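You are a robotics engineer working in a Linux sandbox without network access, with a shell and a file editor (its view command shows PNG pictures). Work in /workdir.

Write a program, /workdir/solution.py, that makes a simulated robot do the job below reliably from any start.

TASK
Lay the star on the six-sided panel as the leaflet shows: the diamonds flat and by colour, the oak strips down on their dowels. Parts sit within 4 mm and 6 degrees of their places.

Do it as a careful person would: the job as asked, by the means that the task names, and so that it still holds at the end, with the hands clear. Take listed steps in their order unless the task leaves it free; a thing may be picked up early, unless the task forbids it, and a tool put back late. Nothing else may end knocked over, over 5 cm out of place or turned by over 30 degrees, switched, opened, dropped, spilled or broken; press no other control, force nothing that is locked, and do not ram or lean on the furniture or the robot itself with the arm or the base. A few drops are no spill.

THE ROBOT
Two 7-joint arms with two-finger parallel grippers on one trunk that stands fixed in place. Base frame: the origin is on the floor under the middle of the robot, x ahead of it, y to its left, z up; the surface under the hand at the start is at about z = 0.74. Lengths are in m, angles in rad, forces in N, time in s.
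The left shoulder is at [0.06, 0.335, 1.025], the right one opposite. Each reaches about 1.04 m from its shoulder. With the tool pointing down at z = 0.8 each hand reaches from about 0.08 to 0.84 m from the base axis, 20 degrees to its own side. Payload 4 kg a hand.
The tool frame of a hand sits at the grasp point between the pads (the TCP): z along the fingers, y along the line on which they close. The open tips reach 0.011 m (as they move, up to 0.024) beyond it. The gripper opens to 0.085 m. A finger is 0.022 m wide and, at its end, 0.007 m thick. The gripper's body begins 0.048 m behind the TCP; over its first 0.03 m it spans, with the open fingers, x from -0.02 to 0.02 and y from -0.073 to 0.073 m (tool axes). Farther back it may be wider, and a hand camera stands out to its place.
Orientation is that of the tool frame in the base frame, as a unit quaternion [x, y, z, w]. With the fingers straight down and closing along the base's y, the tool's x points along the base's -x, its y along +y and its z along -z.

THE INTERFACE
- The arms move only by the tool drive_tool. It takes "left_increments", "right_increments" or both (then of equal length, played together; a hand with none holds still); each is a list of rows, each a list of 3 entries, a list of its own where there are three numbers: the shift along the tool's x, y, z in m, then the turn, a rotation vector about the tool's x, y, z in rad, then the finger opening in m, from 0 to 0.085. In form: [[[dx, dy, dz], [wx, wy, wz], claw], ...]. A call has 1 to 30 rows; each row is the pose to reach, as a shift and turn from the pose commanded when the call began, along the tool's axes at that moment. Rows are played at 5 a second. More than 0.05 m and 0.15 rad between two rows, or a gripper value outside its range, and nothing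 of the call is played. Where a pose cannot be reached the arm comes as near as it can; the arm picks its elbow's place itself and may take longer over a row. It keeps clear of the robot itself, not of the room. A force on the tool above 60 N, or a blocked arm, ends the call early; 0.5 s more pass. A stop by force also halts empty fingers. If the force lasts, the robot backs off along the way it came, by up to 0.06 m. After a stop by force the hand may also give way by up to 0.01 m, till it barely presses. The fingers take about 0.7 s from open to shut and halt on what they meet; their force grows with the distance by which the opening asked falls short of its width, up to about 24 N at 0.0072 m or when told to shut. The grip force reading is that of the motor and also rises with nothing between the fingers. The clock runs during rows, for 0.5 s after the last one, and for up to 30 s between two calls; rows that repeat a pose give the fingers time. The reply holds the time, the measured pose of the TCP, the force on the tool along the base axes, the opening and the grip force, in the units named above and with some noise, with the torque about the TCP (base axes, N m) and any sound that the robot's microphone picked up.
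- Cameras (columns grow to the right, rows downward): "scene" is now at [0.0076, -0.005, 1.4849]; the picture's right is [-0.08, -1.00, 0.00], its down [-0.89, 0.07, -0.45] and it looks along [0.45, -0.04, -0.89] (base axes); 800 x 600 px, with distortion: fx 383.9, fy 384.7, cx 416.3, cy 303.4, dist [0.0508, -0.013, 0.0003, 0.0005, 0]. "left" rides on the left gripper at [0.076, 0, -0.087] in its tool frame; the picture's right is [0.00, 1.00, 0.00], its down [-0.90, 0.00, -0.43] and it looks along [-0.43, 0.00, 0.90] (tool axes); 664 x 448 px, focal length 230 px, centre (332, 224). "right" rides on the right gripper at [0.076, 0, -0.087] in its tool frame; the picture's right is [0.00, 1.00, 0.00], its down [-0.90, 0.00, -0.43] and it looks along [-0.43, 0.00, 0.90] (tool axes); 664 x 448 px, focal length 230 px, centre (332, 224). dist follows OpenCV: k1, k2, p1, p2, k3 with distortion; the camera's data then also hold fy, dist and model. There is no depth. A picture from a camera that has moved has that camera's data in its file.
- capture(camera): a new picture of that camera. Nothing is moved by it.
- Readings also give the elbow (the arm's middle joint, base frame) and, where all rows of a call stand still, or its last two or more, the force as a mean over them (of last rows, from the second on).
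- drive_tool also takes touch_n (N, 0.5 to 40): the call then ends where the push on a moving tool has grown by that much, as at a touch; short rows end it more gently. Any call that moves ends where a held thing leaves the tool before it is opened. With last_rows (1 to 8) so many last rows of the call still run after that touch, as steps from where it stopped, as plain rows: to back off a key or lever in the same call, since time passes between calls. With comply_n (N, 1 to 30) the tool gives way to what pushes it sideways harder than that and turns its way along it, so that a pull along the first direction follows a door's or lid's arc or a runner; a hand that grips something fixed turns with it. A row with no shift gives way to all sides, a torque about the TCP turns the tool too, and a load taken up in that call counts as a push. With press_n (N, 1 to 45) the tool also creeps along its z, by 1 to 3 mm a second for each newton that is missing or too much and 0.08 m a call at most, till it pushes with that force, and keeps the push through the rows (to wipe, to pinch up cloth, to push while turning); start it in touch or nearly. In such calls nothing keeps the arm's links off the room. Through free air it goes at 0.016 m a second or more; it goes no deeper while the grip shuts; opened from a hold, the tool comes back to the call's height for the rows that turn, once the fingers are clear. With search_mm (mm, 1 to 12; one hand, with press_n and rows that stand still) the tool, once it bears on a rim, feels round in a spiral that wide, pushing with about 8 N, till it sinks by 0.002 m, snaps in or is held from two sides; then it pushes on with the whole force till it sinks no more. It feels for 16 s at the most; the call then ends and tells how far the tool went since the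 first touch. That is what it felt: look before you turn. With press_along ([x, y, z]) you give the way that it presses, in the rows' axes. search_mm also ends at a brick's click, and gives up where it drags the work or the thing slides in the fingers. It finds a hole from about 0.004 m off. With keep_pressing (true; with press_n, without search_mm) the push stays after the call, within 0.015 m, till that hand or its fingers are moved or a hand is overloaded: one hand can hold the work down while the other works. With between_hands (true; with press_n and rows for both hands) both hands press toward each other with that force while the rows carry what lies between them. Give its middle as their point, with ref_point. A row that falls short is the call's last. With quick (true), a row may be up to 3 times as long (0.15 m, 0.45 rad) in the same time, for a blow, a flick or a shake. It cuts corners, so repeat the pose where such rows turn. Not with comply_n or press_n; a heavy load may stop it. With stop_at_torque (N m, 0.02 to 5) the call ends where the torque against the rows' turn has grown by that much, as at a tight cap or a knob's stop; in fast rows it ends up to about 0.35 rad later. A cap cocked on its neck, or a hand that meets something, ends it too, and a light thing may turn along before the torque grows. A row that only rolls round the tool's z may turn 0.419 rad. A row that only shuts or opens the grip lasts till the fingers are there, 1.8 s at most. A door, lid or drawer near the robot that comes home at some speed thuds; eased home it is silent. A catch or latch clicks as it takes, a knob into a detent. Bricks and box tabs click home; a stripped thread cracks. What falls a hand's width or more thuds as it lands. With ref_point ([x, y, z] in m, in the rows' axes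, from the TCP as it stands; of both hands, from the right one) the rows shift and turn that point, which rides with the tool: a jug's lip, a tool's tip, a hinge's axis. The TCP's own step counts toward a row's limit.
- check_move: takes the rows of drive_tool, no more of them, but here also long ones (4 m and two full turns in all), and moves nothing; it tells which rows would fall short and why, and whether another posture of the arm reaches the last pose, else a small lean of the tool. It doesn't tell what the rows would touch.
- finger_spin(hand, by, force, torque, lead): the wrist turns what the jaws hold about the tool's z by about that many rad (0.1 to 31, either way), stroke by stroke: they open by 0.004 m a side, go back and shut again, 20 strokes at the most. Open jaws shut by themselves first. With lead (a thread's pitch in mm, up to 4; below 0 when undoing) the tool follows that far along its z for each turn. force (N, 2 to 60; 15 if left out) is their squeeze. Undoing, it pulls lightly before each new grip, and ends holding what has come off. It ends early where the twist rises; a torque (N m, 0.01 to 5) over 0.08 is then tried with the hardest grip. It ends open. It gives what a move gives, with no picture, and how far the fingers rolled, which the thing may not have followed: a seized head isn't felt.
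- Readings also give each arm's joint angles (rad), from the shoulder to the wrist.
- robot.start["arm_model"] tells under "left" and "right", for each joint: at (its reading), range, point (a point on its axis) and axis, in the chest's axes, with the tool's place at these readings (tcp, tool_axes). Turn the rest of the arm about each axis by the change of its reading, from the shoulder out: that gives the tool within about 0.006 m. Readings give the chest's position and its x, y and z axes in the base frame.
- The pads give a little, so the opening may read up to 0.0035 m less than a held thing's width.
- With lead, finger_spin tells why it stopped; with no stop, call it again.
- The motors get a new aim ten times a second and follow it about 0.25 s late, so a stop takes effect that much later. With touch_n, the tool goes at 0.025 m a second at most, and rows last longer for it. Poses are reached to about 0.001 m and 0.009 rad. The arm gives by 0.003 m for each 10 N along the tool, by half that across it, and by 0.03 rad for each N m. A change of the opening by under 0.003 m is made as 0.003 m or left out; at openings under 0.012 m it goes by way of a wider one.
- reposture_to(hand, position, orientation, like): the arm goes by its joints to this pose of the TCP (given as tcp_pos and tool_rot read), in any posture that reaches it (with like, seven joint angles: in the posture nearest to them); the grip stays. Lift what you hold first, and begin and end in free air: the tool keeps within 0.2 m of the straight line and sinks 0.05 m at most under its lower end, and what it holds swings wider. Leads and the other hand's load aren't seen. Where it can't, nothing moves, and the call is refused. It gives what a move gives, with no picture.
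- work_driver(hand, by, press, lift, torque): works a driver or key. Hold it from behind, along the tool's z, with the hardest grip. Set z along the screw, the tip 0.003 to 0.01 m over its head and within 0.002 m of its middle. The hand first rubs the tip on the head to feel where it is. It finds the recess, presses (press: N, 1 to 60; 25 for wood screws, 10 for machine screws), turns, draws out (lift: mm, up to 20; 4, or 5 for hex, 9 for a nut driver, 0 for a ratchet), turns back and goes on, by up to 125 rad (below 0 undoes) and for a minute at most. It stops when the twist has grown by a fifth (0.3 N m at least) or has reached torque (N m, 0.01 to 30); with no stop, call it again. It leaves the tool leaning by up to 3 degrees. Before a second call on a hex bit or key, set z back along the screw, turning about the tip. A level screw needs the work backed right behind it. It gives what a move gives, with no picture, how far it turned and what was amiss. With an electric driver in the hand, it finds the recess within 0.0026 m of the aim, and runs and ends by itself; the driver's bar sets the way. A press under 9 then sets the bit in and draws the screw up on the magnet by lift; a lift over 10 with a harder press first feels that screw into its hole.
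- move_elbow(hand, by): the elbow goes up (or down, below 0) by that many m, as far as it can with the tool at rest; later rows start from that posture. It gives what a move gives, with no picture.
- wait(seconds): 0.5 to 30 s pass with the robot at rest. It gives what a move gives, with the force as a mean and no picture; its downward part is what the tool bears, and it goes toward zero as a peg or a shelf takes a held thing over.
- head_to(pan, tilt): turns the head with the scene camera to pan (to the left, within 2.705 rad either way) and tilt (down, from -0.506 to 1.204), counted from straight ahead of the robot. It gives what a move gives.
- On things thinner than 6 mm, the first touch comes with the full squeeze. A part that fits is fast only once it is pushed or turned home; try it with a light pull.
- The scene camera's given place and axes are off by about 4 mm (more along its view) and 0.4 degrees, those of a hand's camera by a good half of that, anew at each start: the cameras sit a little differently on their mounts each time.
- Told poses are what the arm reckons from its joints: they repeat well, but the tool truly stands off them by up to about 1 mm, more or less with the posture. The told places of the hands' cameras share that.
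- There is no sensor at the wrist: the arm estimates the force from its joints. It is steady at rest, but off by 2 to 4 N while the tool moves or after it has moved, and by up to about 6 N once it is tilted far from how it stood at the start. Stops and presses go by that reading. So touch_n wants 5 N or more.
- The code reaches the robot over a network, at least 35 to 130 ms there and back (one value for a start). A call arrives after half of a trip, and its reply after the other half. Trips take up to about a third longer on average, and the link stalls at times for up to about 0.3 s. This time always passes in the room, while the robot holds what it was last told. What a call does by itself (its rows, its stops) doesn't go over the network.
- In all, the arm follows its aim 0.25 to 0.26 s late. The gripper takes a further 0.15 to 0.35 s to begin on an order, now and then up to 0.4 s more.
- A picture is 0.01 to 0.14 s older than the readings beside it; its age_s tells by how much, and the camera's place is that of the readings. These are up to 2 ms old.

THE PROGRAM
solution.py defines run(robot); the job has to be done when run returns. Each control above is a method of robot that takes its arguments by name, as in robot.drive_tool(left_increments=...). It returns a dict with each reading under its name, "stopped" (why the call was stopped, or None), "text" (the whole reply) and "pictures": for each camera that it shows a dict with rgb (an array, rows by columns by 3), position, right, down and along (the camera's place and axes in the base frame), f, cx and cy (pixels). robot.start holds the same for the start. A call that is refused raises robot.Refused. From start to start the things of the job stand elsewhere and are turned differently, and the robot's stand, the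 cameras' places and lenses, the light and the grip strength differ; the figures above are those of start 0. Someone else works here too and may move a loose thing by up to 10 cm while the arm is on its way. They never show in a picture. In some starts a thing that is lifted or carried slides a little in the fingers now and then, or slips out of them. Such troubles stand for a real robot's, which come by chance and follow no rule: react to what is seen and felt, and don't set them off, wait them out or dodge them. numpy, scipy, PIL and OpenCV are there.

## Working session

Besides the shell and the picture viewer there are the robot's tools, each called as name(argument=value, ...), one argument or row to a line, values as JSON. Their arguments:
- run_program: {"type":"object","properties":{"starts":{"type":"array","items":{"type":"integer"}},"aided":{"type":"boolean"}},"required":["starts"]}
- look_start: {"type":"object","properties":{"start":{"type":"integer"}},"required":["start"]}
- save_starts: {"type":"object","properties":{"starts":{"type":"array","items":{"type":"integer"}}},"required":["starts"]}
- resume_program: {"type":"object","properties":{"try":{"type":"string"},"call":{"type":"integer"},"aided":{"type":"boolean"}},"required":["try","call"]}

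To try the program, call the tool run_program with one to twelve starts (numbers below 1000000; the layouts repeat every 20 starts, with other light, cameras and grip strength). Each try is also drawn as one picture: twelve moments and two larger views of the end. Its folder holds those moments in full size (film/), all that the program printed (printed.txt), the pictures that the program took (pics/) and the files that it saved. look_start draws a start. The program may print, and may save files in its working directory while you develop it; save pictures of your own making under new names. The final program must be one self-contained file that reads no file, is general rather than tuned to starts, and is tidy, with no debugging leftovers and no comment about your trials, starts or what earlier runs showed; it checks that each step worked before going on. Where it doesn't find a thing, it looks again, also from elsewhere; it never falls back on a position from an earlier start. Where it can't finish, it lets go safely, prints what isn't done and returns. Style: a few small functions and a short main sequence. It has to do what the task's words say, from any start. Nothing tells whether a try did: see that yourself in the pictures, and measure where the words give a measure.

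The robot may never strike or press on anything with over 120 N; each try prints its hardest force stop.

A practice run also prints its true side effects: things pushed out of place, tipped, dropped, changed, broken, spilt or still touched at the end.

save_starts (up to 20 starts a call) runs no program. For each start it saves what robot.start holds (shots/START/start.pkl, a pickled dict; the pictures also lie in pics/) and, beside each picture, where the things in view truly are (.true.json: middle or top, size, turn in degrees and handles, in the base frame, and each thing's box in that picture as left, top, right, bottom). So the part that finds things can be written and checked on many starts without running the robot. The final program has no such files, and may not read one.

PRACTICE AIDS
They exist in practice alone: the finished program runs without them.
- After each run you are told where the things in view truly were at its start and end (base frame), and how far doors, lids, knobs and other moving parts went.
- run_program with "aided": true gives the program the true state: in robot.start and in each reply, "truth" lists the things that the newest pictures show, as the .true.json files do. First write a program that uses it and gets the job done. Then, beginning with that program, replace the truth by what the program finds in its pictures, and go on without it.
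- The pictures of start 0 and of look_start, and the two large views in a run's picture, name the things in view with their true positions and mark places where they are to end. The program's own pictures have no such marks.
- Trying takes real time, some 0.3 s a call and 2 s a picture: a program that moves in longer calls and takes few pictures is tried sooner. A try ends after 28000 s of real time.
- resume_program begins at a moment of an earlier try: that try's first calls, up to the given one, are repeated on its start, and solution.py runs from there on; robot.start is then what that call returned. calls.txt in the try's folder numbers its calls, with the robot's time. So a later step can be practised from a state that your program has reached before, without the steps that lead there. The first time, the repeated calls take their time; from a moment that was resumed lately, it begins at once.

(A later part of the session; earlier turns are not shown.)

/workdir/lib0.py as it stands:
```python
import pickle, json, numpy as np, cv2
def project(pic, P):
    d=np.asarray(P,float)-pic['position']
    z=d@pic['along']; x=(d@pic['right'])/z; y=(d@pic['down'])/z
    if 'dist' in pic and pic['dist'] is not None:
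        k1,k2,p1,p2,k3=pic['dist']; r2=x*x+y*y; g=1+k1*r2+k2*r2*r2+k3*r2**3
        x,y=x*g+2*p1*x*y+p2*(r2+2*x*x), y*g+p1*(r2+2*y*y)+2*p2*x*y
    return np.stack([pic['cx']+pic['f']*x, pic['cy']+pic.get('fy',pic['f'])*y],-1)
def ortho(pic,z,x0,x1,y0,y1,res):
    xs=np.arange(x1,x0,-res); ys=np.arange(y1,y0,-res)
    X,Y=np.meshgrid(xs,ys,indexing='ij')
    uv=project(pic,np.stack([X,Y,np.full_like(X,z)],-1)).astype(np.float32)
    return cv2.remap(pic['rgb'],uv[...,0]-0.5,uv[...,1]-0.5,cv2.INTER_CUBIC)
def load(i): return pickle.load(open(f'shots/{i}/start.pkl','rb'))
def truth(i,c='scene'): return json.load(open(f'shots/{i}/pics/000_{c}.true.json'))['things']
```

View /workdir/pics/o.png

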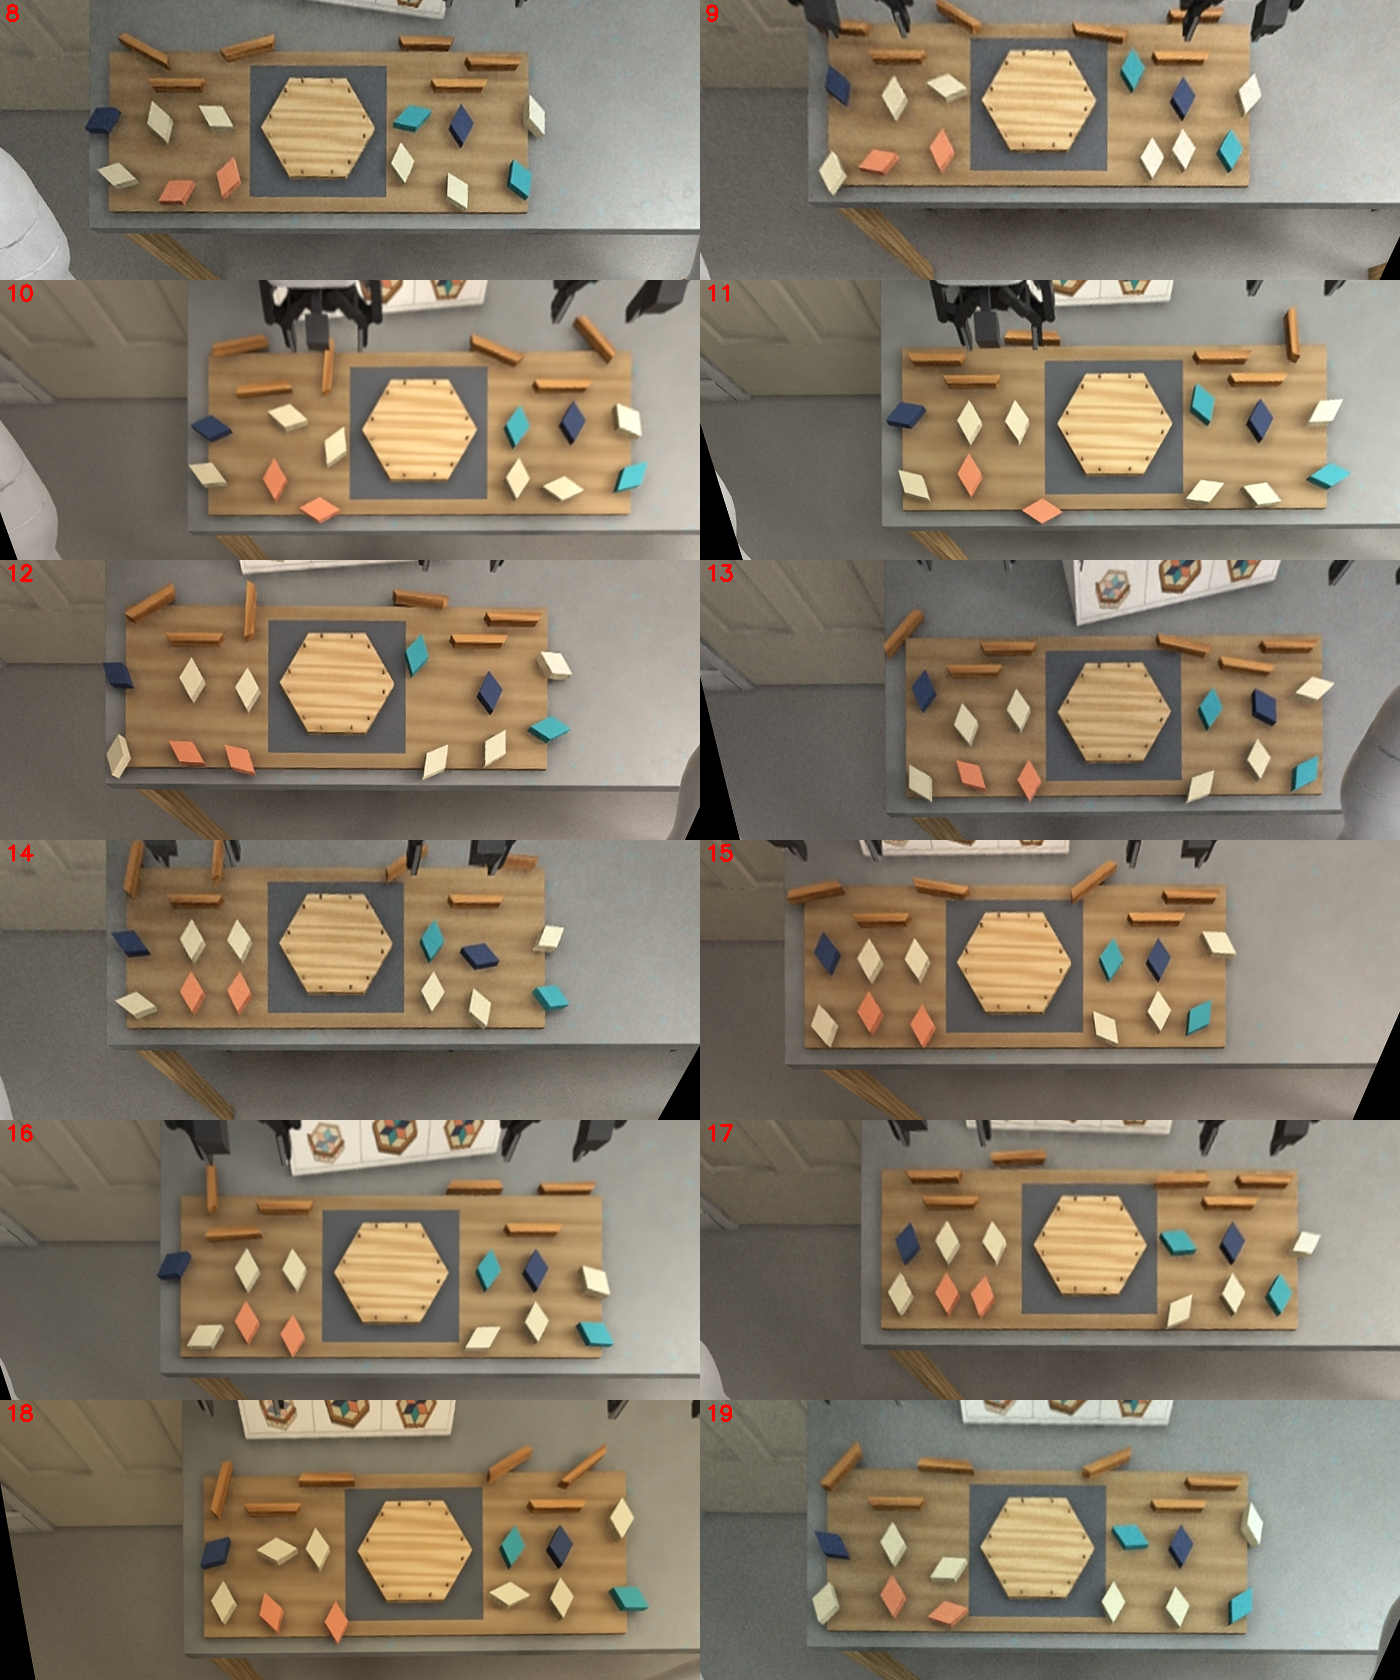

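```bash
cd /workdir; cat > solution.py <<'E'
import numpy as np, pickle, time
from scipy.spatial.transform import Rotation as Rot
DOWN=np.diag([-1.,1,-1])
def down(yaw,pitch=0,roll=0): return Rot.from_euler('z',yaw,degrees=True).as_matrix()@Rot.from_euler('y',pitch,degrees=True).as_matrix()@Rot.from_euler('x',roll,degrees=True).as_matrix()@DOWN
def run(robot):
    st={'r':robot.start}; log=[]
    def pose(h):
        r=st['r']; return np.array(r[h+'_tcp_pos']),Rot.from_quat(r[h+'_tool_rot']).as_matrix()
    def go(h,p,R,w,hold=1,**k):
        p0,R0=pose(h); d=R0.T@(np.array(p)-p0); v=Rot.from_matrix(R0.T@R).as_rotvec()
        n=max(1,int(np.ceil(max(np.linalg.norm(d)/0.04,np.linalg.norm(v)/0.13))))
        rows=[[list(d*i/n),list(v*i/n),w] for i in range(1,n+1)]; rows+=[rows[-1]]*hold
        r=robot.drive_tool(**{h+'_increments':rows[:30]},**k); st['r']=r
        p1,R1=pose(h); print('go',h,np.round(p,4),'err',np.round((p1-p)*1e3,2),np.round(Rot.from_matrix(R1@R.T).as_rotvec(degrees=True),2),r['stopped'],list(r['pictures']),r['time_s'],r[h+'_wrist_force'],r[h+'_width'])
        return r
    def cap(c):
        r=robot.capture(camera=c); log.append(r); return r
    r=go('left',[0.45,0.3,1.0],down(0),0.085); print(r['text']); print(r.keys())
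    go('right',[0.52,-0.08,0.92],down(0),0.085); r=cap('right'); print(r['text']); print(r.keys())
    go('right',[0.56,-0.08,0.85],down(0),0.085); cap('right')
    go('right',[0.56,-0.08,0.81],down(0),0.0); cap('right')
    go('right',[0.50,-0.08,0.81],down(0),0.016); cap('right')
    go('right',[0.50,-0.08,0.81],down(60),0.041); cap('right')
    go('right',[0.50,-0.08,0.81],down(-60),0.0); cap('right')
    go('right',[0.49,-0.08,0.81],down(0),0.0)
    go('right',[0.49,-0.08,0.76],down(0),0.0,touch_n=6); cap('right')
    r=robot.wait(seconds=1); print(r['text']); st['r']=r
    go('right',[0.49,-0.08,0.9],down(0),0.085)
    go('right',[0.68,-0.13,0.92],down(0,-35),0.085); cap('right')
    go('right',[0.68,-0.2,0.92],down(0,-35),0.085); cap('right')
    go('right',[0.68,-0.13,0.85],down(0,-35),0.085); cap('right')
    go('right',[0.62,-0.3,0.9],down(0),0.085)
    go('right',[0.60,-0.3,0.80],down(0),0.085); cap('right')
    go('right',[0.50,-0.3,0.80],down(0),0.085); cap('right'); cap('scene')
    pickle.dump(log,open('log.pkl','wb'))
E
```

```text
(no output)
```

run_program(
  starts=[0],
  aided=true,
)

```text
start 0: the program ran to its end; ended at 33 s after 30 calls; force stops 0; side effects: none; picture: runs/002_start0/film.png
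truly, at the start (base frame, m): oak edge strip middle [0.617, -0.293, 0.757], turned -90.0 degrees; oak edge strip middle [0.639, 0.114, 0.757], turned -134.0 degrees; oak edge strip middle [0.617, -0.433, 0.757], turned -90.0 degrees; oak edge strip middle [0.635, 0.324, 0.757], turned 90.0 degrees; oak edge strip middle [0.572, -0.363, 0.757], turned -90.0 degrees; oak edge strip middle [0.572, 0.207, 0.757], turned -90.0 degrees; teal diamond middle [0.49, -0.273, 0.757], turned -6.0 degrees; orange diamond middle [0.385, 0.212, 0.757], turned 1.0 degrees; blue diamond middle [0.536, 0.322, 0.757], turned -135.0 degrees; teal diamond middle [0.359, -0.512, 0.756], turned 173.0 degrees; orange diamond middle [0.332, 0.127, 0.757], turned -62.0 degrees; blue diamond middle [0.49, -0.368, 0.757], turned 3.0 degrees; cream diamond middle [0.37, -0.306, 0.757], turned 113.0 degrees; cream diamond middle [0.369, -0.417, 0.757], turned 69.0 degrees; cream diamond middle [0.382, 0.345, 0.757], turned 61.0 degrees; cream diamond middle [0.517, 0.092, 0.757], turned 84.0 degrees
truly, at the end (base frame, m): oak edge strip middle [0.617, -0.293, 0.757], turned -90.0 degrees; oak edge strip middle [0.639, 0.114, 0.757], turned -134.0 degrees; oak edge strip middle [0.617, -0.433, 0.757], turned -90.0 degrees; oak edge strip middle [0.635, 0.324, 0.757], turned 90.0 degrees; oak edge strip middle [0.572, -0.363, 0.757], turned -90.0 degrees; oak edge strip middle [0.572, 0.207, 0.757], turned -90.0 degrees; teal diamond middle [0.49, -0.273, 0.757], turned -6.0 degrees; orange diamond middle [0.385, 0.212, 0.757], turned 1.0 degrees; blue diamond middle [0.536, 0.322, 0.757], turned -135.0 degrees; teal diamond middle [0.359, -0.512, 0.756], turned 173.0 degrees; orange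 diamond middle [0.332, 0.127, 0.757], turned -62.0 degrees; blue diamond middle [0.49, -0.368, 0.757], turned 3.0 degrees; cream diamond middle [0.37, -0.306, 0.757], turned 113.0 degrees; cream diamond middle [0.369, -0.417, 0.757], turned 69.0 degrees; cream diamond middle [0.382, 0.345, 0.757], turned 61.0 degrees; cream diamond middle [0.517, 0.092, 0.757], turned 84.0 degrees
, -0.7] 0.0853
taken
dict_keys(['stopped', 'text', 'taken', 'truth', 'pictures'])
go right [ 0.56 -0.08  0.85] err [ 0.5 -0.1  0.3] [0.   0.11 0.  ] None [] 5.4 [0.3, -1.7, 0.7] 0.0853
go right [ 0.56 -0.08  0.81] err [-0.3 -0.3  0.1] [0.23 0.11 0.  ] None [] 7.5 [1.2, 0.8, 1.3] 0.0
go right [ 0.5  -0.08  0.81] err [ 0.3 -0.2  0.1] [-0.34 -0.46  0.11] None [] 8.7 [0.9, -0.6, 0.1] 0.0158
go right [ 0.5  -0.08  0.81] err [-0.1  0.5 -0.4] [ 0.08  0.31 -0.1 ] None [] 11.5 [-0.3, -2.2, -2.5] 0.0407
go right [ 0.5  -0.08  0.81] err [0.  0.3 0.8] [-0.06 -0.1  -0.1 ] None [] 15.7 [0.3, -0.8, 0.6] 0.0
go right [ 0.49 -0.08  0.81] err [-0.1 -0.1 -0.7] [0.34 0.11 0.  ] None [] 18.3 [1.0, 0.6, 2.3] 0.0
go right [ 0.49 -0.08  0.76] err [-0.4  0.1 24.9] [0. 0. 0.] stopped in row 2 (right hand): the force on the tool changed by as much as was asked; the commanded pose now lies on the row's line, as far along as the tool got [] 20.3 [1.8, -0.7, 2.5] 0.0
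time_s: 21.9
left_tcp_pos: [0.4499, 0.2997, 0.9997]
left_tool_rot: [0.0, 1.0, 0.0, -0.001]
left_wrist_force: [0.7, -0.4, -0.2]
left_mean force: [0.8, -0.4, -0.18]
left_wrist_torque: [-0.06, 0.15, -0.01]
left_width: 0.0853
left_finger_force: 0.0
left_joint angles: [-0.346, 0.293, -0.546, 1.714, 0.164, 1.18, 2.897]
left_elbow: [0.17, 0.376, 1.4279]
right_tcp_pos: [0.49, -0.0802, 0.785]
right_tool_rot: [0.001, 1.0, 0.0, 0.0]
right_wrist_force: [2.3, -0.9, 1.7]
right_mean force: [2.18, -0.88, 2.01]
right_wrist_torque: [0.11, 0.48, 0.1]
right_width: 0.0
right_finger_force: 14.6
right_joint angles: [-0.061, 1.1, -1.117, 1.635, 1.08, 1.138, 1.787]
right_elbow: [0.4311, -0.3621, 1.2211]
chest position: [0.0001, -0.0001, 1.0248]
chest axes: [[1.0, 0.0, 0.0], [0.0, 1.0, 0.0], [0.0, 0.0, 1.0]]
head pan, tilt: [-0.079, 1.098]
go right [ 0.49 -0.08  0.9 ] err [ 0.6 -1.   0.5] [ 0.   -0.11  0.23] None [] 23.3 [0.9, 0.6, 0.8] 0.085
go right [ 0.68 -0.13  0.92] err [-0.6  1.  -0.9] [ 0.03  0.2  -0.11] None [] 25.1 [-1.0, -0.8, -1.9] 0.085
go right [ 0.68 -0.2   0.92] err [-0.1 -1.  -0.6] [-0.03  0.09  0.11] None [] 26.3 [2.4, 0.9, 0.2] 0.085
go right [ 0.68 -0.13  0.85] err [0.3 0.6 0.3] [-0.14  0.09  0.07] None [] 27.7 [1.4, 1.9, 0.8] 0.085
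go right [ 0.62 -0.3   0.9 ] err [-0.5  0.5 -1.1] [ 0.11 -0.34  0.11] None [] 29.6 [0.7, -0.5, -0.2] 0.085
go right [ 0.6 -0.3  0.8] err [ 0.1 -0.2  0.4] [0. 0. 0.] None [] 31.0 [0.9, 0.9, 0.5] 0.085
go right [ 0.5 -0.3  0.8] err [-0.5 -0.1  0.9] [ 0.   -0.11  0.  ] None [] 32.4 [3.1, 0.7, 1.1] 0.085
```

```bash
cd /workdir; ls -R runs/002_start0 | head -70; head -c 2500 runs/002_start0/printed.txt; cat runs/002_start0/calls.txt | head -20
```

```text
runs/002_start0:
calls.txt
film
film.png
log.pkl
pics
printed.txt
solution.py

runs/002_start0/film:
00_0s.png
01_5s.png
02_5s.png
03_11s.png
04_18s.png
05_18s.png
06_25s.png
07_25s.png
08_31s.png
09_33s.png
10_33s.png
11_33s.png

runs/002_start0/pics:
000_left.json
000_left.png
000_right.json
000_right.png
000_scene.json
000_scene.png
003_right.json
003_right.png
006_right.json
006_right.png
008_right.json
008_right.png
010_right.json
010_right.png
013_right.json
013_right.png
015_right.json
015_right.png
019_right.json
019_right.png
024_right.json
024_right.png
026_right.json
026_right.png
028_right.json
028_right.png
032_right.json
032_right.png
034_right.json
034_right.png
035_scene.json
035_scene.png
go left [0.45 0.3  1.  ] err [-0.3 -0.3 -0.2] [0.   0.11 0.  ] None [] 1.8 [-0.1, 0.5, -0.8] 0.0853
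time_s: 1.8
left_tcp_pos: [0.4497, 0.2997, 0.9998]
left_tool_rot: [0.0, 1.0, 0.0, -0.001]
left_wrist_force: [-0.1, 0.5, -0.8]
left_wrist_torque: [-0.09, -0.15, -0.05]
left_width: 0.0853
left_finger_force: 0.1
left_joint angles: [-0.347, 0.293, -0.546, 1.716, 0.162, 1.18, 2.899]
left_elbow: [0.1691, 0.376, 1.429]
right_tcp_pos: [0.4973, -0.3214, 1.0048]
right_tool_rot: [0.0, 1.0, 0.0, 0.0]
right_wrist_force: [1.1, 0.8, -0.3]
right_wrist_torque: [-0.12, 0.23, 0.02]
right_width: 0.0853
right_finger_force: 0.2
right_joint angles: [-0.744, 0.81, -1.503, 1.545, 0.808, 1.541, 2.381]
right_elbow: [0.2729, -0.5418, 1.3189]
left joints allow a turn about the tool's z of: [0.175, -6.283]
chest position: [0.0001, -0.0001, 1.0248]
chest axes: [[1.0, 0.0001, 0.0], [-0.0001, 1.0, 0.0], [0.0, 0.0, 1.0]]
head pan, tilt: [-0.079, 1.098]
dict_keys(['stopped', 'text', 'time_s', 'left_tcp_pos', 'left_tool_rot', 'left_wrist_force', 'left_wrist_torque', 'left_width', 'left_finger_force', 'left_joint angles', 'left_elbow', 'right_tcp_pos', 'right_tool_rot', 'right_wrist_force', 'right_wrist_torque', 'right_width', 'right_finger_force', 'right_joint angles', 'right_elbow', "left joints allow a turn about the tool's z of", 'chest position', 'chest axes', 'head pan, tilt', 'truth', 'pictures'])
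go right [ 0.52 -0.08  0.92] err [-0.5  0.3 -0.5] [-0.11  0.    0.  ] None [] 4.0 [0.2, -0.5, -0.7] 0.0853
taken
dict_keys(['stopped', 'text', 'taken', 'truth', 'pictures'])
go right [ 0.56 -0.08  0.85] err [ 0.5 -0.1  0.3] [0.   0.11 0.  ] None [] 5.4 [0.3, -1.7, 0.7] 0.0853
go right [ 0.56 -0.08  0.81] err [-0.3 -0.3  0.1] [0.23 0.11 0.  ] None [] 7.5 [1.2, 0.8, 1.3] 0.0
go right [ 0.5  -0.08  0.81] err [ 0.3 -0.2  0.1] [-0.34 -0.46  0.11] None [] 8.7 [0.9, -0.6, 0.1] 0.0158
go right [ 0.5  -0.08  0.81] err [-0.1  0.5 -0.4] [ 0.08  0.31 -0.1 ] None [] 11.5 [-0.3, -2.2, -2.5] 0.0407
go right [ 0.5  -0.08  0.81] err [0.  0.3 0.8] [-0.06 -0.1  -0.1 ] None [] 15.7 [0.3, -0.8, 0.6] 0.0
go right [ 0.49 -0.08  0.81] err [-0.1 -0.1 -0.7] [0.34 0.11 0.  ] None [] 18.3 [1.0, 0.6, 2.3] 0.0
go right [ 0.49 -0.08  0.76] err [-0.4  0.1 24.9] [0. 0. 0.] stopped in row 2 (right hand): the force on the tool changed by as much as was asked; the commanded pose now lies on the row's line, as far along as the tool got [] 20.3 [1.8, -0.7, 2.5] 0.0
time_s: 21.9
left_tcp_pos: [0.4499, 0.2997, 0.9997]
left_tool_rot: 1 1.8 s drive_tool
2 4.0 s drive_tool
3 4.0 s capture
4 5.4 s drive_tool
5 5.5 s capture
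6 7.5 s drive_tool
7 7.5 s capture
8 8.7 s drive_tool
9 8.8 s capture
10 11.5 s drive_tool
11 11.5 s capture
12 15.7 s drive_tool
13 15.8 s capture
14 18.3 s drive_tool
15 20.3 s drive_tool
16 20.4 s capture
17 21.9 s wait
18 23.3 s drive_tool
19 25.1 s drive_tool
20 25.1 s capture
```

View /workdir/runs/002_start0/film.png

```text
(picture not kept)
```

```bash
cd /workdir; cat > sheet.py <<'E'
import sys, cv2, numpy as np
def sheet(ims,out,cols=2,scale=1.0):
    ims=[cv2.resize(i,None,fx=scale,fy=scale,interpolation=cv2.INTER_CUBIC if scale>1 else cv2.INTER_AREA) for i in ims]
    h=max(i.shape[0] for i in ims); w=max(i.shape[1] for i in ims); rows=(len(ims)+cols-1)//cols
    W=np.zeros((rows*h,cols*w,3),np.uint8)
    for k,i in enumerate(ims): W[(k//cols)*h:(k//cols)*h+i.shape[0],(k%cols)*w:(k%cols)*w+i.shape[1]]=i
    cv2.imwrite(out,W)
if __name__=='__main__':
    ims=[]
    for f in sys.argv[4:]:
        i=cv2.imread(f); cv2.putText(i,f.split('/')[-1],(5,15),0,0.5,(0,0,255),1); ims.append(i)
    sheet(ims,sys.argv[1],int(sys.argv[2]),float(sys.argv[3]))
E
d=runs/002_start0/pics; python3 sheet.py pics/a.png 2 1.1 $d/003_right.png $d/006_right.png $d/008_right.png $d/010_right.png $d/019_right.png $d/032_right.png
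python3 -c "
import cv2
i=cv2.imread('$d/024_right.png')[::-1,::-1]; j=cv2.imread('$d/028_right.png')[::-1,::-1]
from sheet import sheet
sheet([i,j],'pics/b.png',1,2)"
```

```text
(no output)
```

View /workdir/pics/a.png

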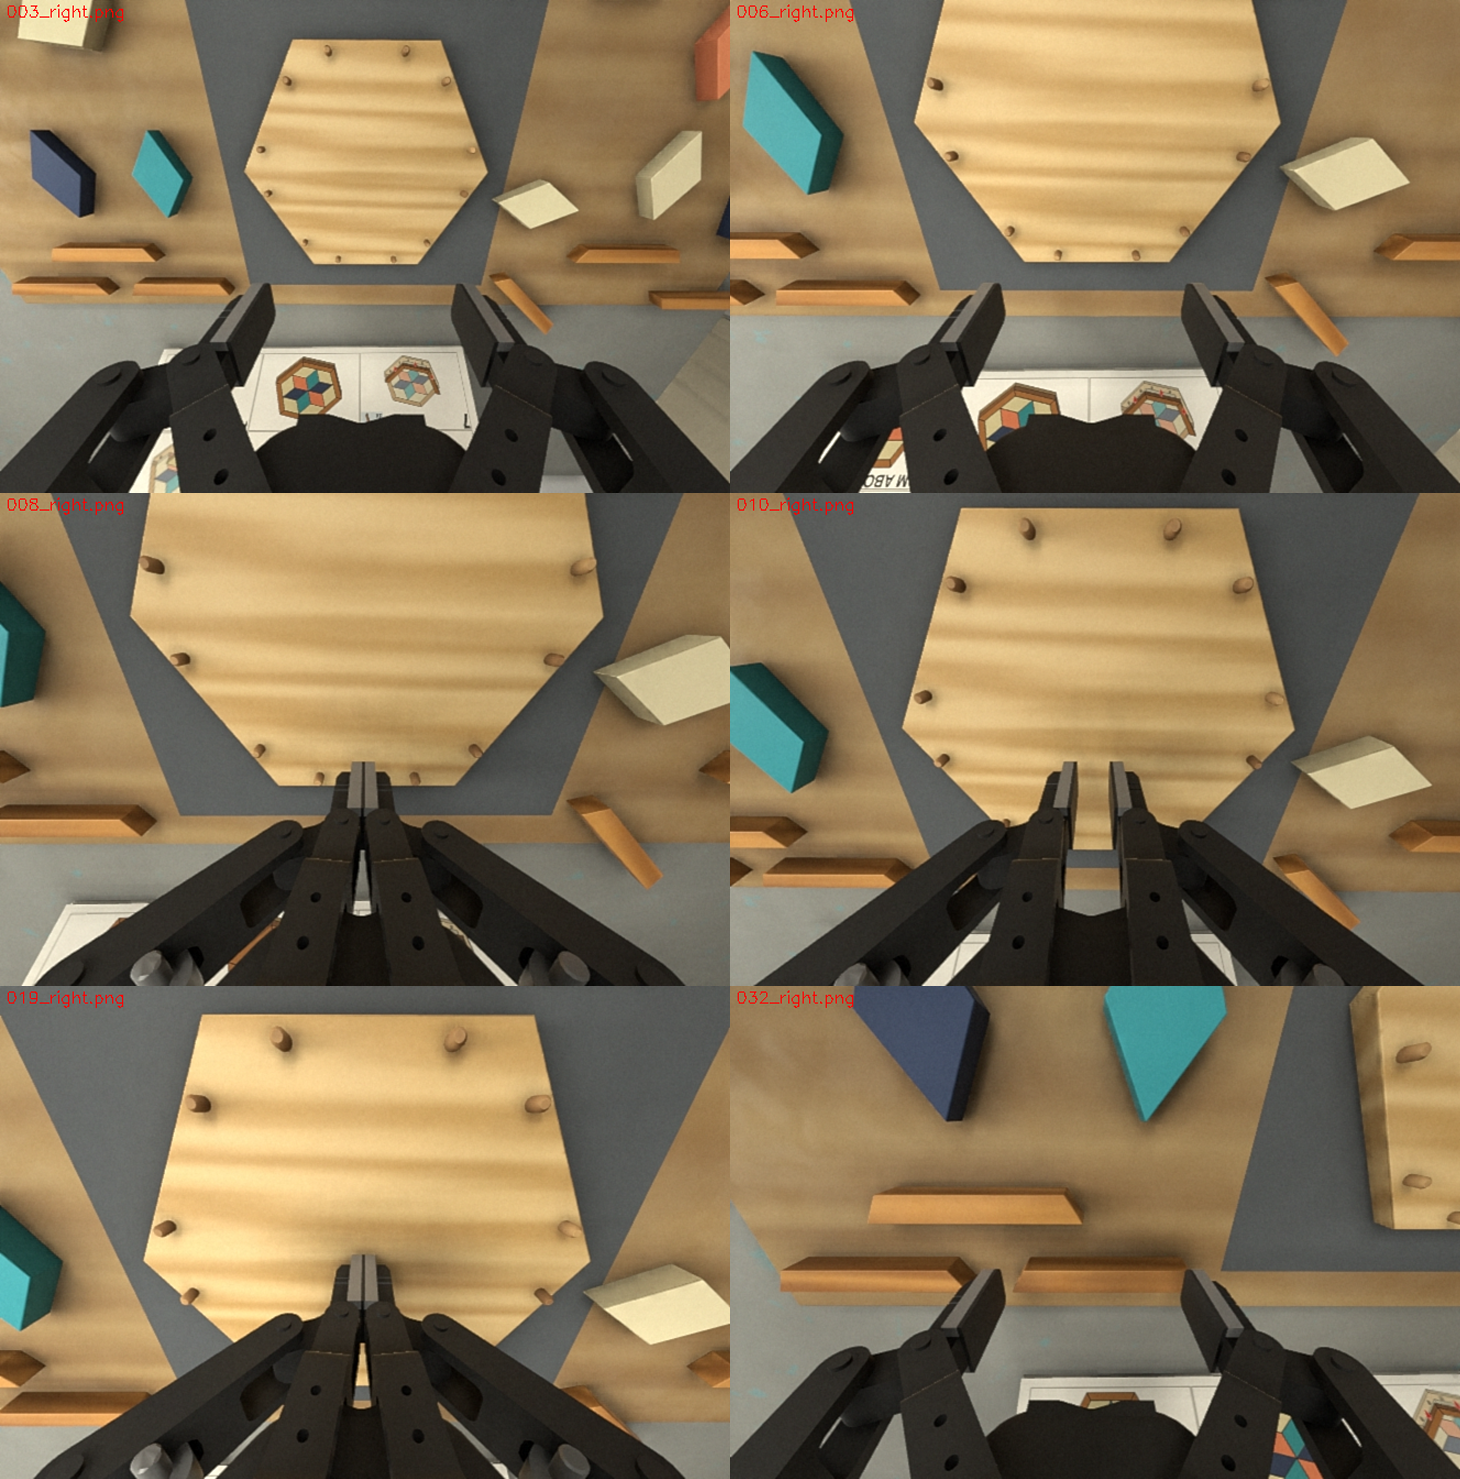

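View /workdir/pics/b.png

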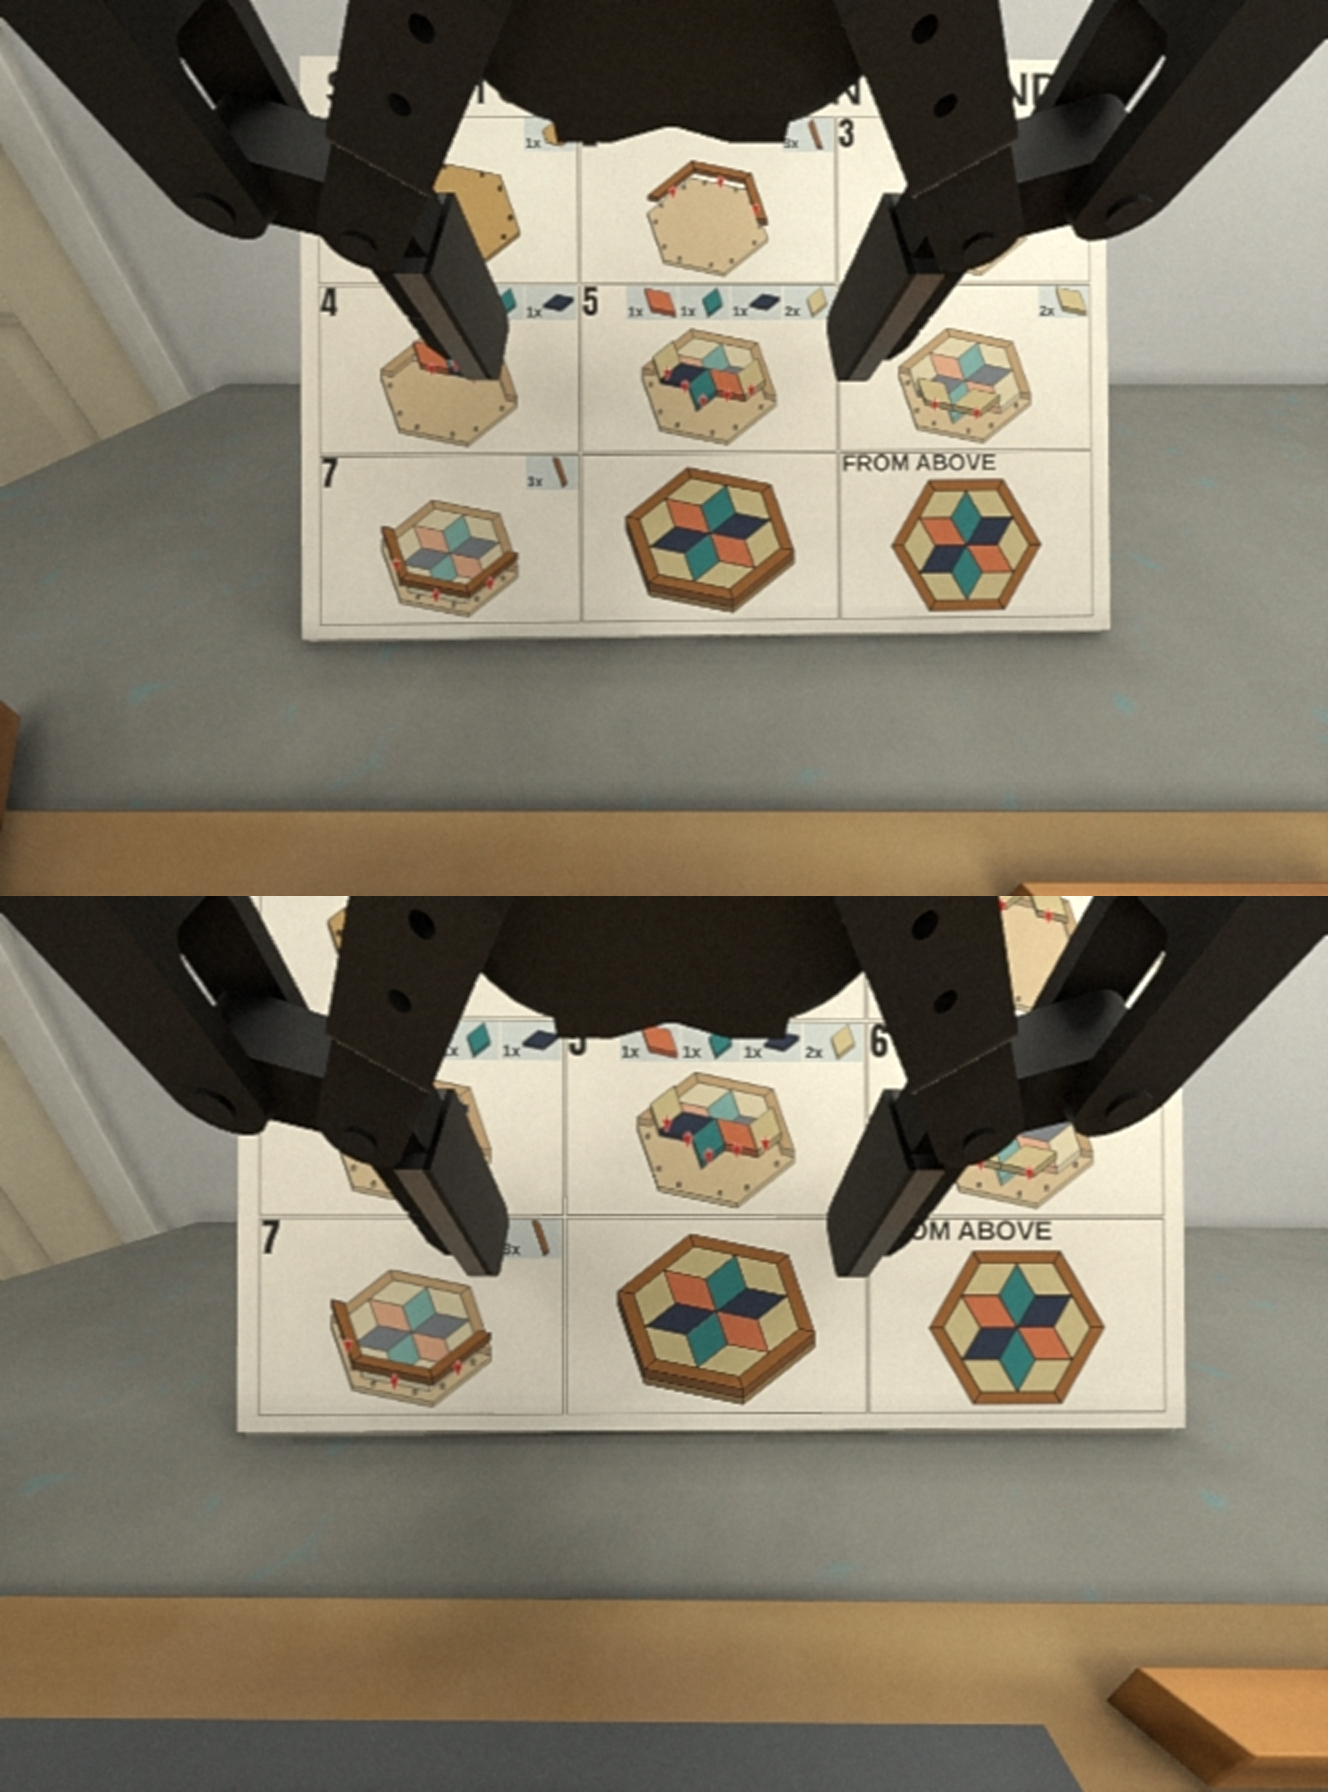

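```bash
cd /workdir; cat > t1.py <<'E'
from lib0 import *
from sheet import sheet
ims=[]
for i in range(20):
    s=load(i); p=s['pictures']['scene']
    T=truth(i); C=np.array([t['centre'] for t in T if t['yaw']==-90 and 'oak' in t['name']]); 
    x=C[:,0].min(); y=np.mean([t['centre'][1] for t in T])
    uv=project(p,np.array([x+0.2,y+0.03,0.86])).astype(int)
    im=cv2.copyMakeBorder(p['rgb'],200,200,200,200,0)[uv[1]+200-45:uv[1]+200+85,uv[0]+200-120:uv[0]+200+130]
    ims.append(im[...,::-1])
    print(i,[(c,s['pictures'][c]['f'],s['pictures'][c]['cx'],s['pictures'][c]['cy'],'dist' in s['pictures'][c],s['pictures'][c]['rgb'].shape[:2]) for c in s['pictures']], p['position'])
sheet(ims,'pics/a.png',4,1.6)
E
python3 t1.py
```

```text
0 [('scene', 383.9, 416.3, 303.4, True, (600, 800)), ('right', 230.3, 332.0, 224.0, False, (448, 664)), ('left', 230.3, 332.0, 224.0, False, (448, 664))] [ 0.0076 -0.005   1.4849]
1 [('scene', 382.0, 416.3, 303.4, True, (600, 800)), ('right', 230.3, 332.0, 224.0, False, (448, 664)), ('left', 230.3, 332.0, 224.0, False, (448, 664))] [0.0185 0.0052 1.4966]
2 [('scene', 414.0, 416.3, 303.4, True, (600, 800)), ('right', 230.3, 332.0, 224.0, False, (448, 664)), ('left', 230.3, 332.0, 224.0, False, (448, 664))] [ 0.0218 -0.0107  1.5021]
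3 [('scene', 323.1, 416.3, 303.4, True, (600, 800)), ('right', 230.3, 332.0, 224.0, False, (448, 664)), ('left', 230.3, 332.0, 224.0, False, (448, 664))] [0.0157 0.0076 1.4936]
4 [('scene', 307.1, 416.3, 303.4, True, (600, 800)), ('right', 230.3, 332.0, 224.0, False, (448, 664)), ('left', 230.3, 332.0, 224.0, False, (448, 664))] [ 0.0142 -0.0084  1.492 ]
5 [('scene', 380.5, 416.3, 303.4, True, (600, 800)), ('right', 230.3, 332.0, 224.0, False, (448, 664)), ('left', 230.3, 332.0, 224.0, False, (448, 664))] [0.0052 0.0017 1.4827]
6 [('scene', 325.6, 416.3, 303.4, True, (600, 800)), ('right', 230.3, 332.0, 224.0, False, (448, 664)), ('left', 230.3, 332.0, 224.0, False, (448, 664))] [ 0.013  -0.0066  1.4904]
7 [('scene', 351.6, 416.3, 303.4, True, (600, 800)), ('right', 230.3, 332.0, 224.0, False, (448, 664)), ('left', 230.3, 332.0, 224.0, False, (448, 664))] [ 0.0176 -0.007   1.4959]
8 [('scene', 356.4, 416.3, 303.4, True, (600, 800)), ('right', 230.3, 332.0, 224.0, False, (448, 664)), ('left', 230.3, 332.0, 224.0, False, (448, 664))] [0.0067 0.0046 1.4841]
9 [('scene', 309.4, 416.3, 303.4, True, (600, 800)), ('right', 230.3, 332.0, 224.0, False, (448, 664)), ('left', 230.3, 332.0, 224.0, False, (448, 664))] [0.0202 0.0168 1.5012]
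10 [('scene', 368.6, 416.3, 303.4, True, (600, 800)), ('right', 230.3, 332.0, 224.0, False, (448, 664)), ('left', 230.3, 332.0, 224.0, False, (448, 664))] [ 0.013  -0.0133  1.4914]
11 [('scene', 391.2, 416.3, 303.4, True, (600, 800)), ('right', 230.3, 332.0, 224.0, False, (448, 664)), ('left', 230.3, 332.0, 224.0, False, (448, 664))] [ 0.0129 -0.0151  1.4918]
12 [('scene', 394.2, 416.3, 303.4, True, (600, 800)), ('right', 230.3, 332.0, 224.0, False, (448, 664)), ('left', 230.3, 332.0, 224.0, False, (448, 664))] [0.0115 0.0018 1.4886]
13 [('scene', 402.6, 416.3, 303.4, True, (600, 800)), ('right', 230.3, 332.0, 224.0, False, (448, 664)), ('left', 230.3, 332.0, 224.0, False, (448, 664))] [ 0.0081 -0.0138  1.4866]
14 [('scene', 354.5, 416.3, 303.4, True, (600, 800)), ('right', 230.3, 332.0, 224.0, False, (448, 664)), ('left', 230.3, 332.0, 224.0, False, (448, 664))] [0.0244 0.0093 1.5058]
15 [('scene', 369.4, 416.3, 303.4, True, (600, 800)), ('right', 230.3, 332.0, 224.0, False, (448, 664)), ('left', 230.3, 332.0, 224.0, False, (448, 664))] [0.0191 0.0114 1.4985]
16 [('scene', 392.2, 416.3, 303.4, True, (600, 800)), ('right', 230.3, 332.0, 224.0, False, (448, 664)), ('left', 230.3, 332.0, 224.0, False, (448, 664))] [ 0.0078 -0.0086  1.4855]
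17 [('scene', 324.6, 416.3, 303.4, True, (600, 800)), ('right', 230.3, 332.0, 224.0, False, (448, 664)), ('left', 230.3, 332.0, 224.0, False, (448, 664))] [ 0.0165 -0.0077  1.4944]
18 [('scene', 390.7, 416.3, 303.4, True, (600, 800)), ('right', 230.3, 332.0, 224.0, False, (448, 664)), ('left', 230.3, 332.0, 224.0, False, (448, 664))] [ 0.0049 -0.016   1.4842]
19 [('scene', 383.9, 416.3, 303.4, True, (600, 800)), ('right', 230.3, 332.0, 224.0, False, (448, 664)), ('left', 230.3, 332.0, 224.0, False, (448, 664))] [0.0149 0.0056 1.4924]
```

View /workdir/pics/a.png

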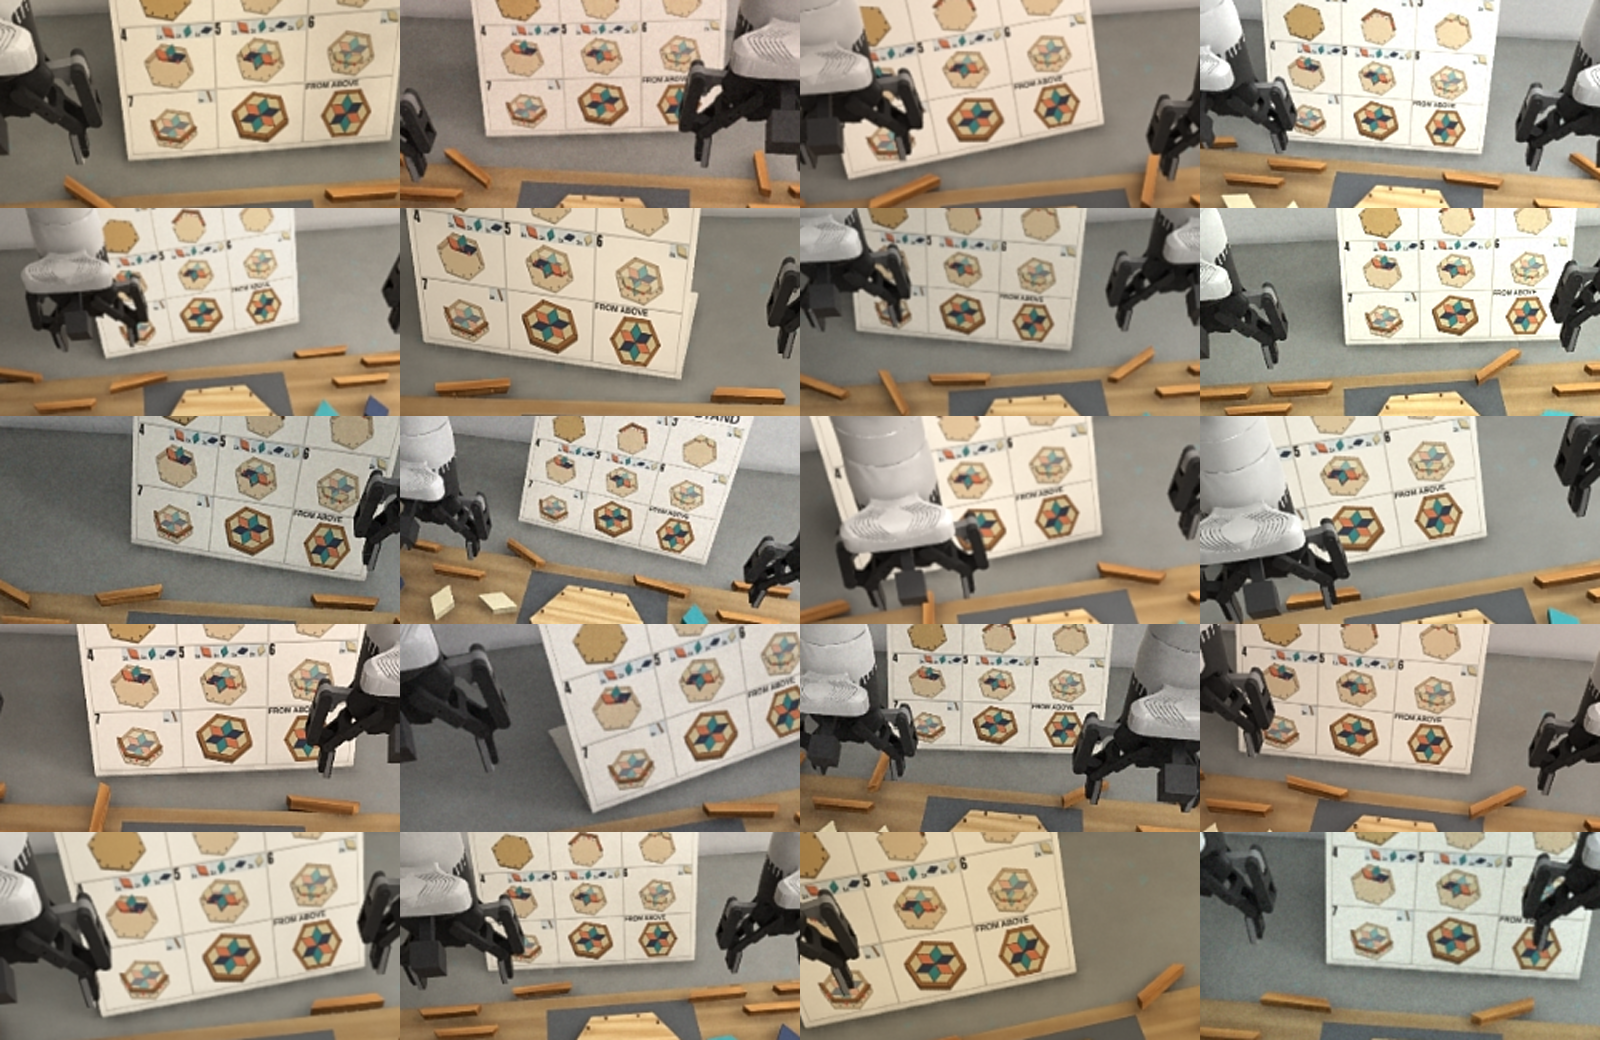

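```bash
cd /workdir; cat > m1.py <<'E'
import pickle, numpy as np, cv2
from scipy.spatial.transform import Rotation as Rot
from scipy.ndimage import map_coordinates
from scipy.optimize import least_squares
np.set_printoptions(precision=4,suppress=True,linewidth=150)
log=pickle.load(open('runs/002_start0/log.pkl','rb'))
pics=[list(r['pictures'].values())[0] for r in log]
def cam(p,d):
    R=np.array([p['right'],p['down'],p['along']]).T; u,_,v=np.linalg.svd(R); R=u@v
    return p['position']+R@d[:3], R@Rot.from_rotvec(d[3:6]).as_matrix()
def proj(p,d,P):
    c,R=cam(p,d); q=(P-c)@R
    return q[...,:2]/q[...,2:]*p['f']+[p['cx']-.5,p['cy']-.5]
def edges(p,uv,n,L):
    im=cv2.GaussianBlur(p['rgb'].astype(np.float32),(0,0),0.6)
    s=np.arange(-L,L+.01,.25); X=(uv[:,None]+s[None,:,None]*n[:,None]).astype(np.float32)
    pr=cv2.remap(im,X[...,0],X[...,1],cv2.INTER_CUBIC)
    g=np.linalg.norm(np.gradient(cv2.GaussianBlur(pr,(7,1),1.5),axis=1),axis=2)*4
    k=np.clip(g.argmax(1),1,len(s)-2); i=np.arange(len(k)); a,b,c=g[i,k-1],g[i,k],g[i,k+1]
    off=s[k]+.25*np.clip((a-c)/(2*(a-2*b+c)-1e-9),-1,1)
    ok=(b>15)&(pr.max(2).min(1)>52)&(uv[:,0]>5)&(uv[:,0]<658)&(uv[:,1]>5)&(uv[:,1]<442)
    return uv+off[:,None]*n,ok
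def hexpts(x):
    a=np.radians(30+60*np.arange(7))+x[3]; V=np.c_[x[0]+x[4]*np.cos(a),x[1]+x[4]*np.sin(a),np.full(7,x[2])]
    t=np.linspace(.05,.95,30)[None,:,None]
    return (V[:-1,None]*(1-t)+V[1:,None]*t).reshape(-1,3),np.repeat(V[1:]-V[:-1],30,0)
x=np.r_[0.49,-0.085,0.762,0,0.114,np.zeros(6)]
use=pics[:7]
for L in [25,12,5,2,2]:
    obs=[]
    for p in use:
        P,T=hexpts(x); uv=proj(p,x[5:],P); t=proj(p,x[5:],P+T*.01)-uv; t/=np.linalg.norm(t,axis=1)[:,None]; n=np.c_[-t[:,1],t[:,0]]
        e,ok=edges(p,uv,n,L); obs.append((e,n,ok))
    def res(x,cat=True):
        P,_=hexpts(x); r=[((proj(p,x[5:],P)-e)*n).sum(1)[ok] for p,(e,n,ok) in zip(use,obs)]
        return np.concatenate(r+[x[5:8]/.003,x[8:]/.005]) if cat else r
    x=least_squares(res,x,loss='soft_l1',f_scale=.5,x_scale=.001).x
    print(L,x,[(len(r),round(float(np.median(abs(r))),2)) for r in res(x,False)])
np.save('x.npy',x)
# per-view panel pose
for p,(e,n,ok) in zip(use,obs):
    def r2(y):
        xx=x.copy(); xx[:4]+=y[:4]; d=x[5:].copy(); d[3:5]+=y[4:]
        return np.r_[((proj(p,d,hexpts(xx)[0])-e)*n).sum(1)[ok],y[4:]/.003]
    s=least_squares(r2,np.zeros(6),loss='soft_l1',f_scale=.3,x_scale=.001); print(s.x*1000,np.median(abs(s.fun)))
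def orth(p,z,x0,x1,y0,y1,res):
    X,Y=np.meshgrid(np.arange(x1,x0,-res),np.arange(y1,y0,-res),indexing='ij')
    uv=proj(p,x[5:],np.stack([X,Y,X*0+z],-1)).astype(np.float32)
    return cv2.remap(p['rgb'],uv[...,0],uv[...,1],cv2.INTER_CUBIC)[...,::-1]
from sheet import sheet
ims=[]
for z in [0,.008,.010]:
  for k in [6,4]:
    o=orth(pics[k],x[2]+z,x[0]-.105,x[0]-.07,x[1]-.04,x[1]+.04,.0001).copy()
    for i in range(0,800,50): cv2.line(o,(i,0),(i,350),(255,0,0),1)
    for i in range(0,350,50): cv2.line(o,(0,i),(800,i),(255,0,0),1)
    ims.append(o)
sheet(ims,'pics/a.png',2)
E
python3 m1.py
```

```text
25 [ 0.4843 -0.0788  0.7484  0.003   0.1147  0.0008 -0.0039  0.0114  0.0012  0.0013 -0.0044] [(180, 0.18), (128, 0.11), (101, 0.21), (136, 0.32), (141, 0.22), (115, 0.54), (121, 0.19)]
12 [ 0.4844 -0.0785  0.7541  0.0021  0.1147  0.0008 -0.0012  0.0063  0.0014  0.0017 -0.0036] [(180, 0.17), (124, 0.11), (105, 0.18), (140, 0.34), (146, 0.17), (132, 0.21), (129, 0.12)]
5 [ 0.4844 -0.0785  0.7541  0.0022  0.1147  0.0008 -0.0012  0.0064  0.0015  0.0018 -0.0036] [(180, 0.16), (124, 0.1), (105, 0.21), (140, 0.33), (147, 0.18), (133, 0.19), (129, 0.11)]
2 [ 0.4844 -0.0785  0.7546  0.0022  0.1147  0.0008 -0.0009  0.0059  0.0014  0.0018 -0.0035] [(180, 0.17), (124, 0.1), (105, 0.2), (141, 0.33), (147, 0.17), (133, 0.19), (129, 0.11)]
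2 [ 0.4844 -0.0785  0.7546  0.0023  0.1147  0.0008 -0.001   0.006   0.0014  0.0018 -0.0035] [(180, 0.16), (124, 0.1), (105, 0.2), (141, 0.34), (147, 0.17), (133, 0.19), (129, 0.12)]
[ 0.2551  0.0177  0.3662 -0.7992 -0.3584  0.326 ] 0.08589923082836307
[ 0.0462  0.063   0.1103  1.2694 -0.256   0.2833] 0.07030800410825888
[-0.175  -0.0073  0.1133  0.626  -0.4075 -0.001 ] 0.07504983539690877
[ 0.0559  0.3917 -0.1508  0.9457 -0.0176  0.2297] 0.08643077655083417
[-0.0056 -0.1658 -0.0537  0.8795  0.2638  0.0229] 0.07341805166597429
[-0.461   0.2331 -0.6551 -0.2349  2.0362  0.507 ] 0.08184915601069279
[-0.0842  0.0396  0.0238 -0.4343  0.7643  0.2003] 0.08720395472002422
```

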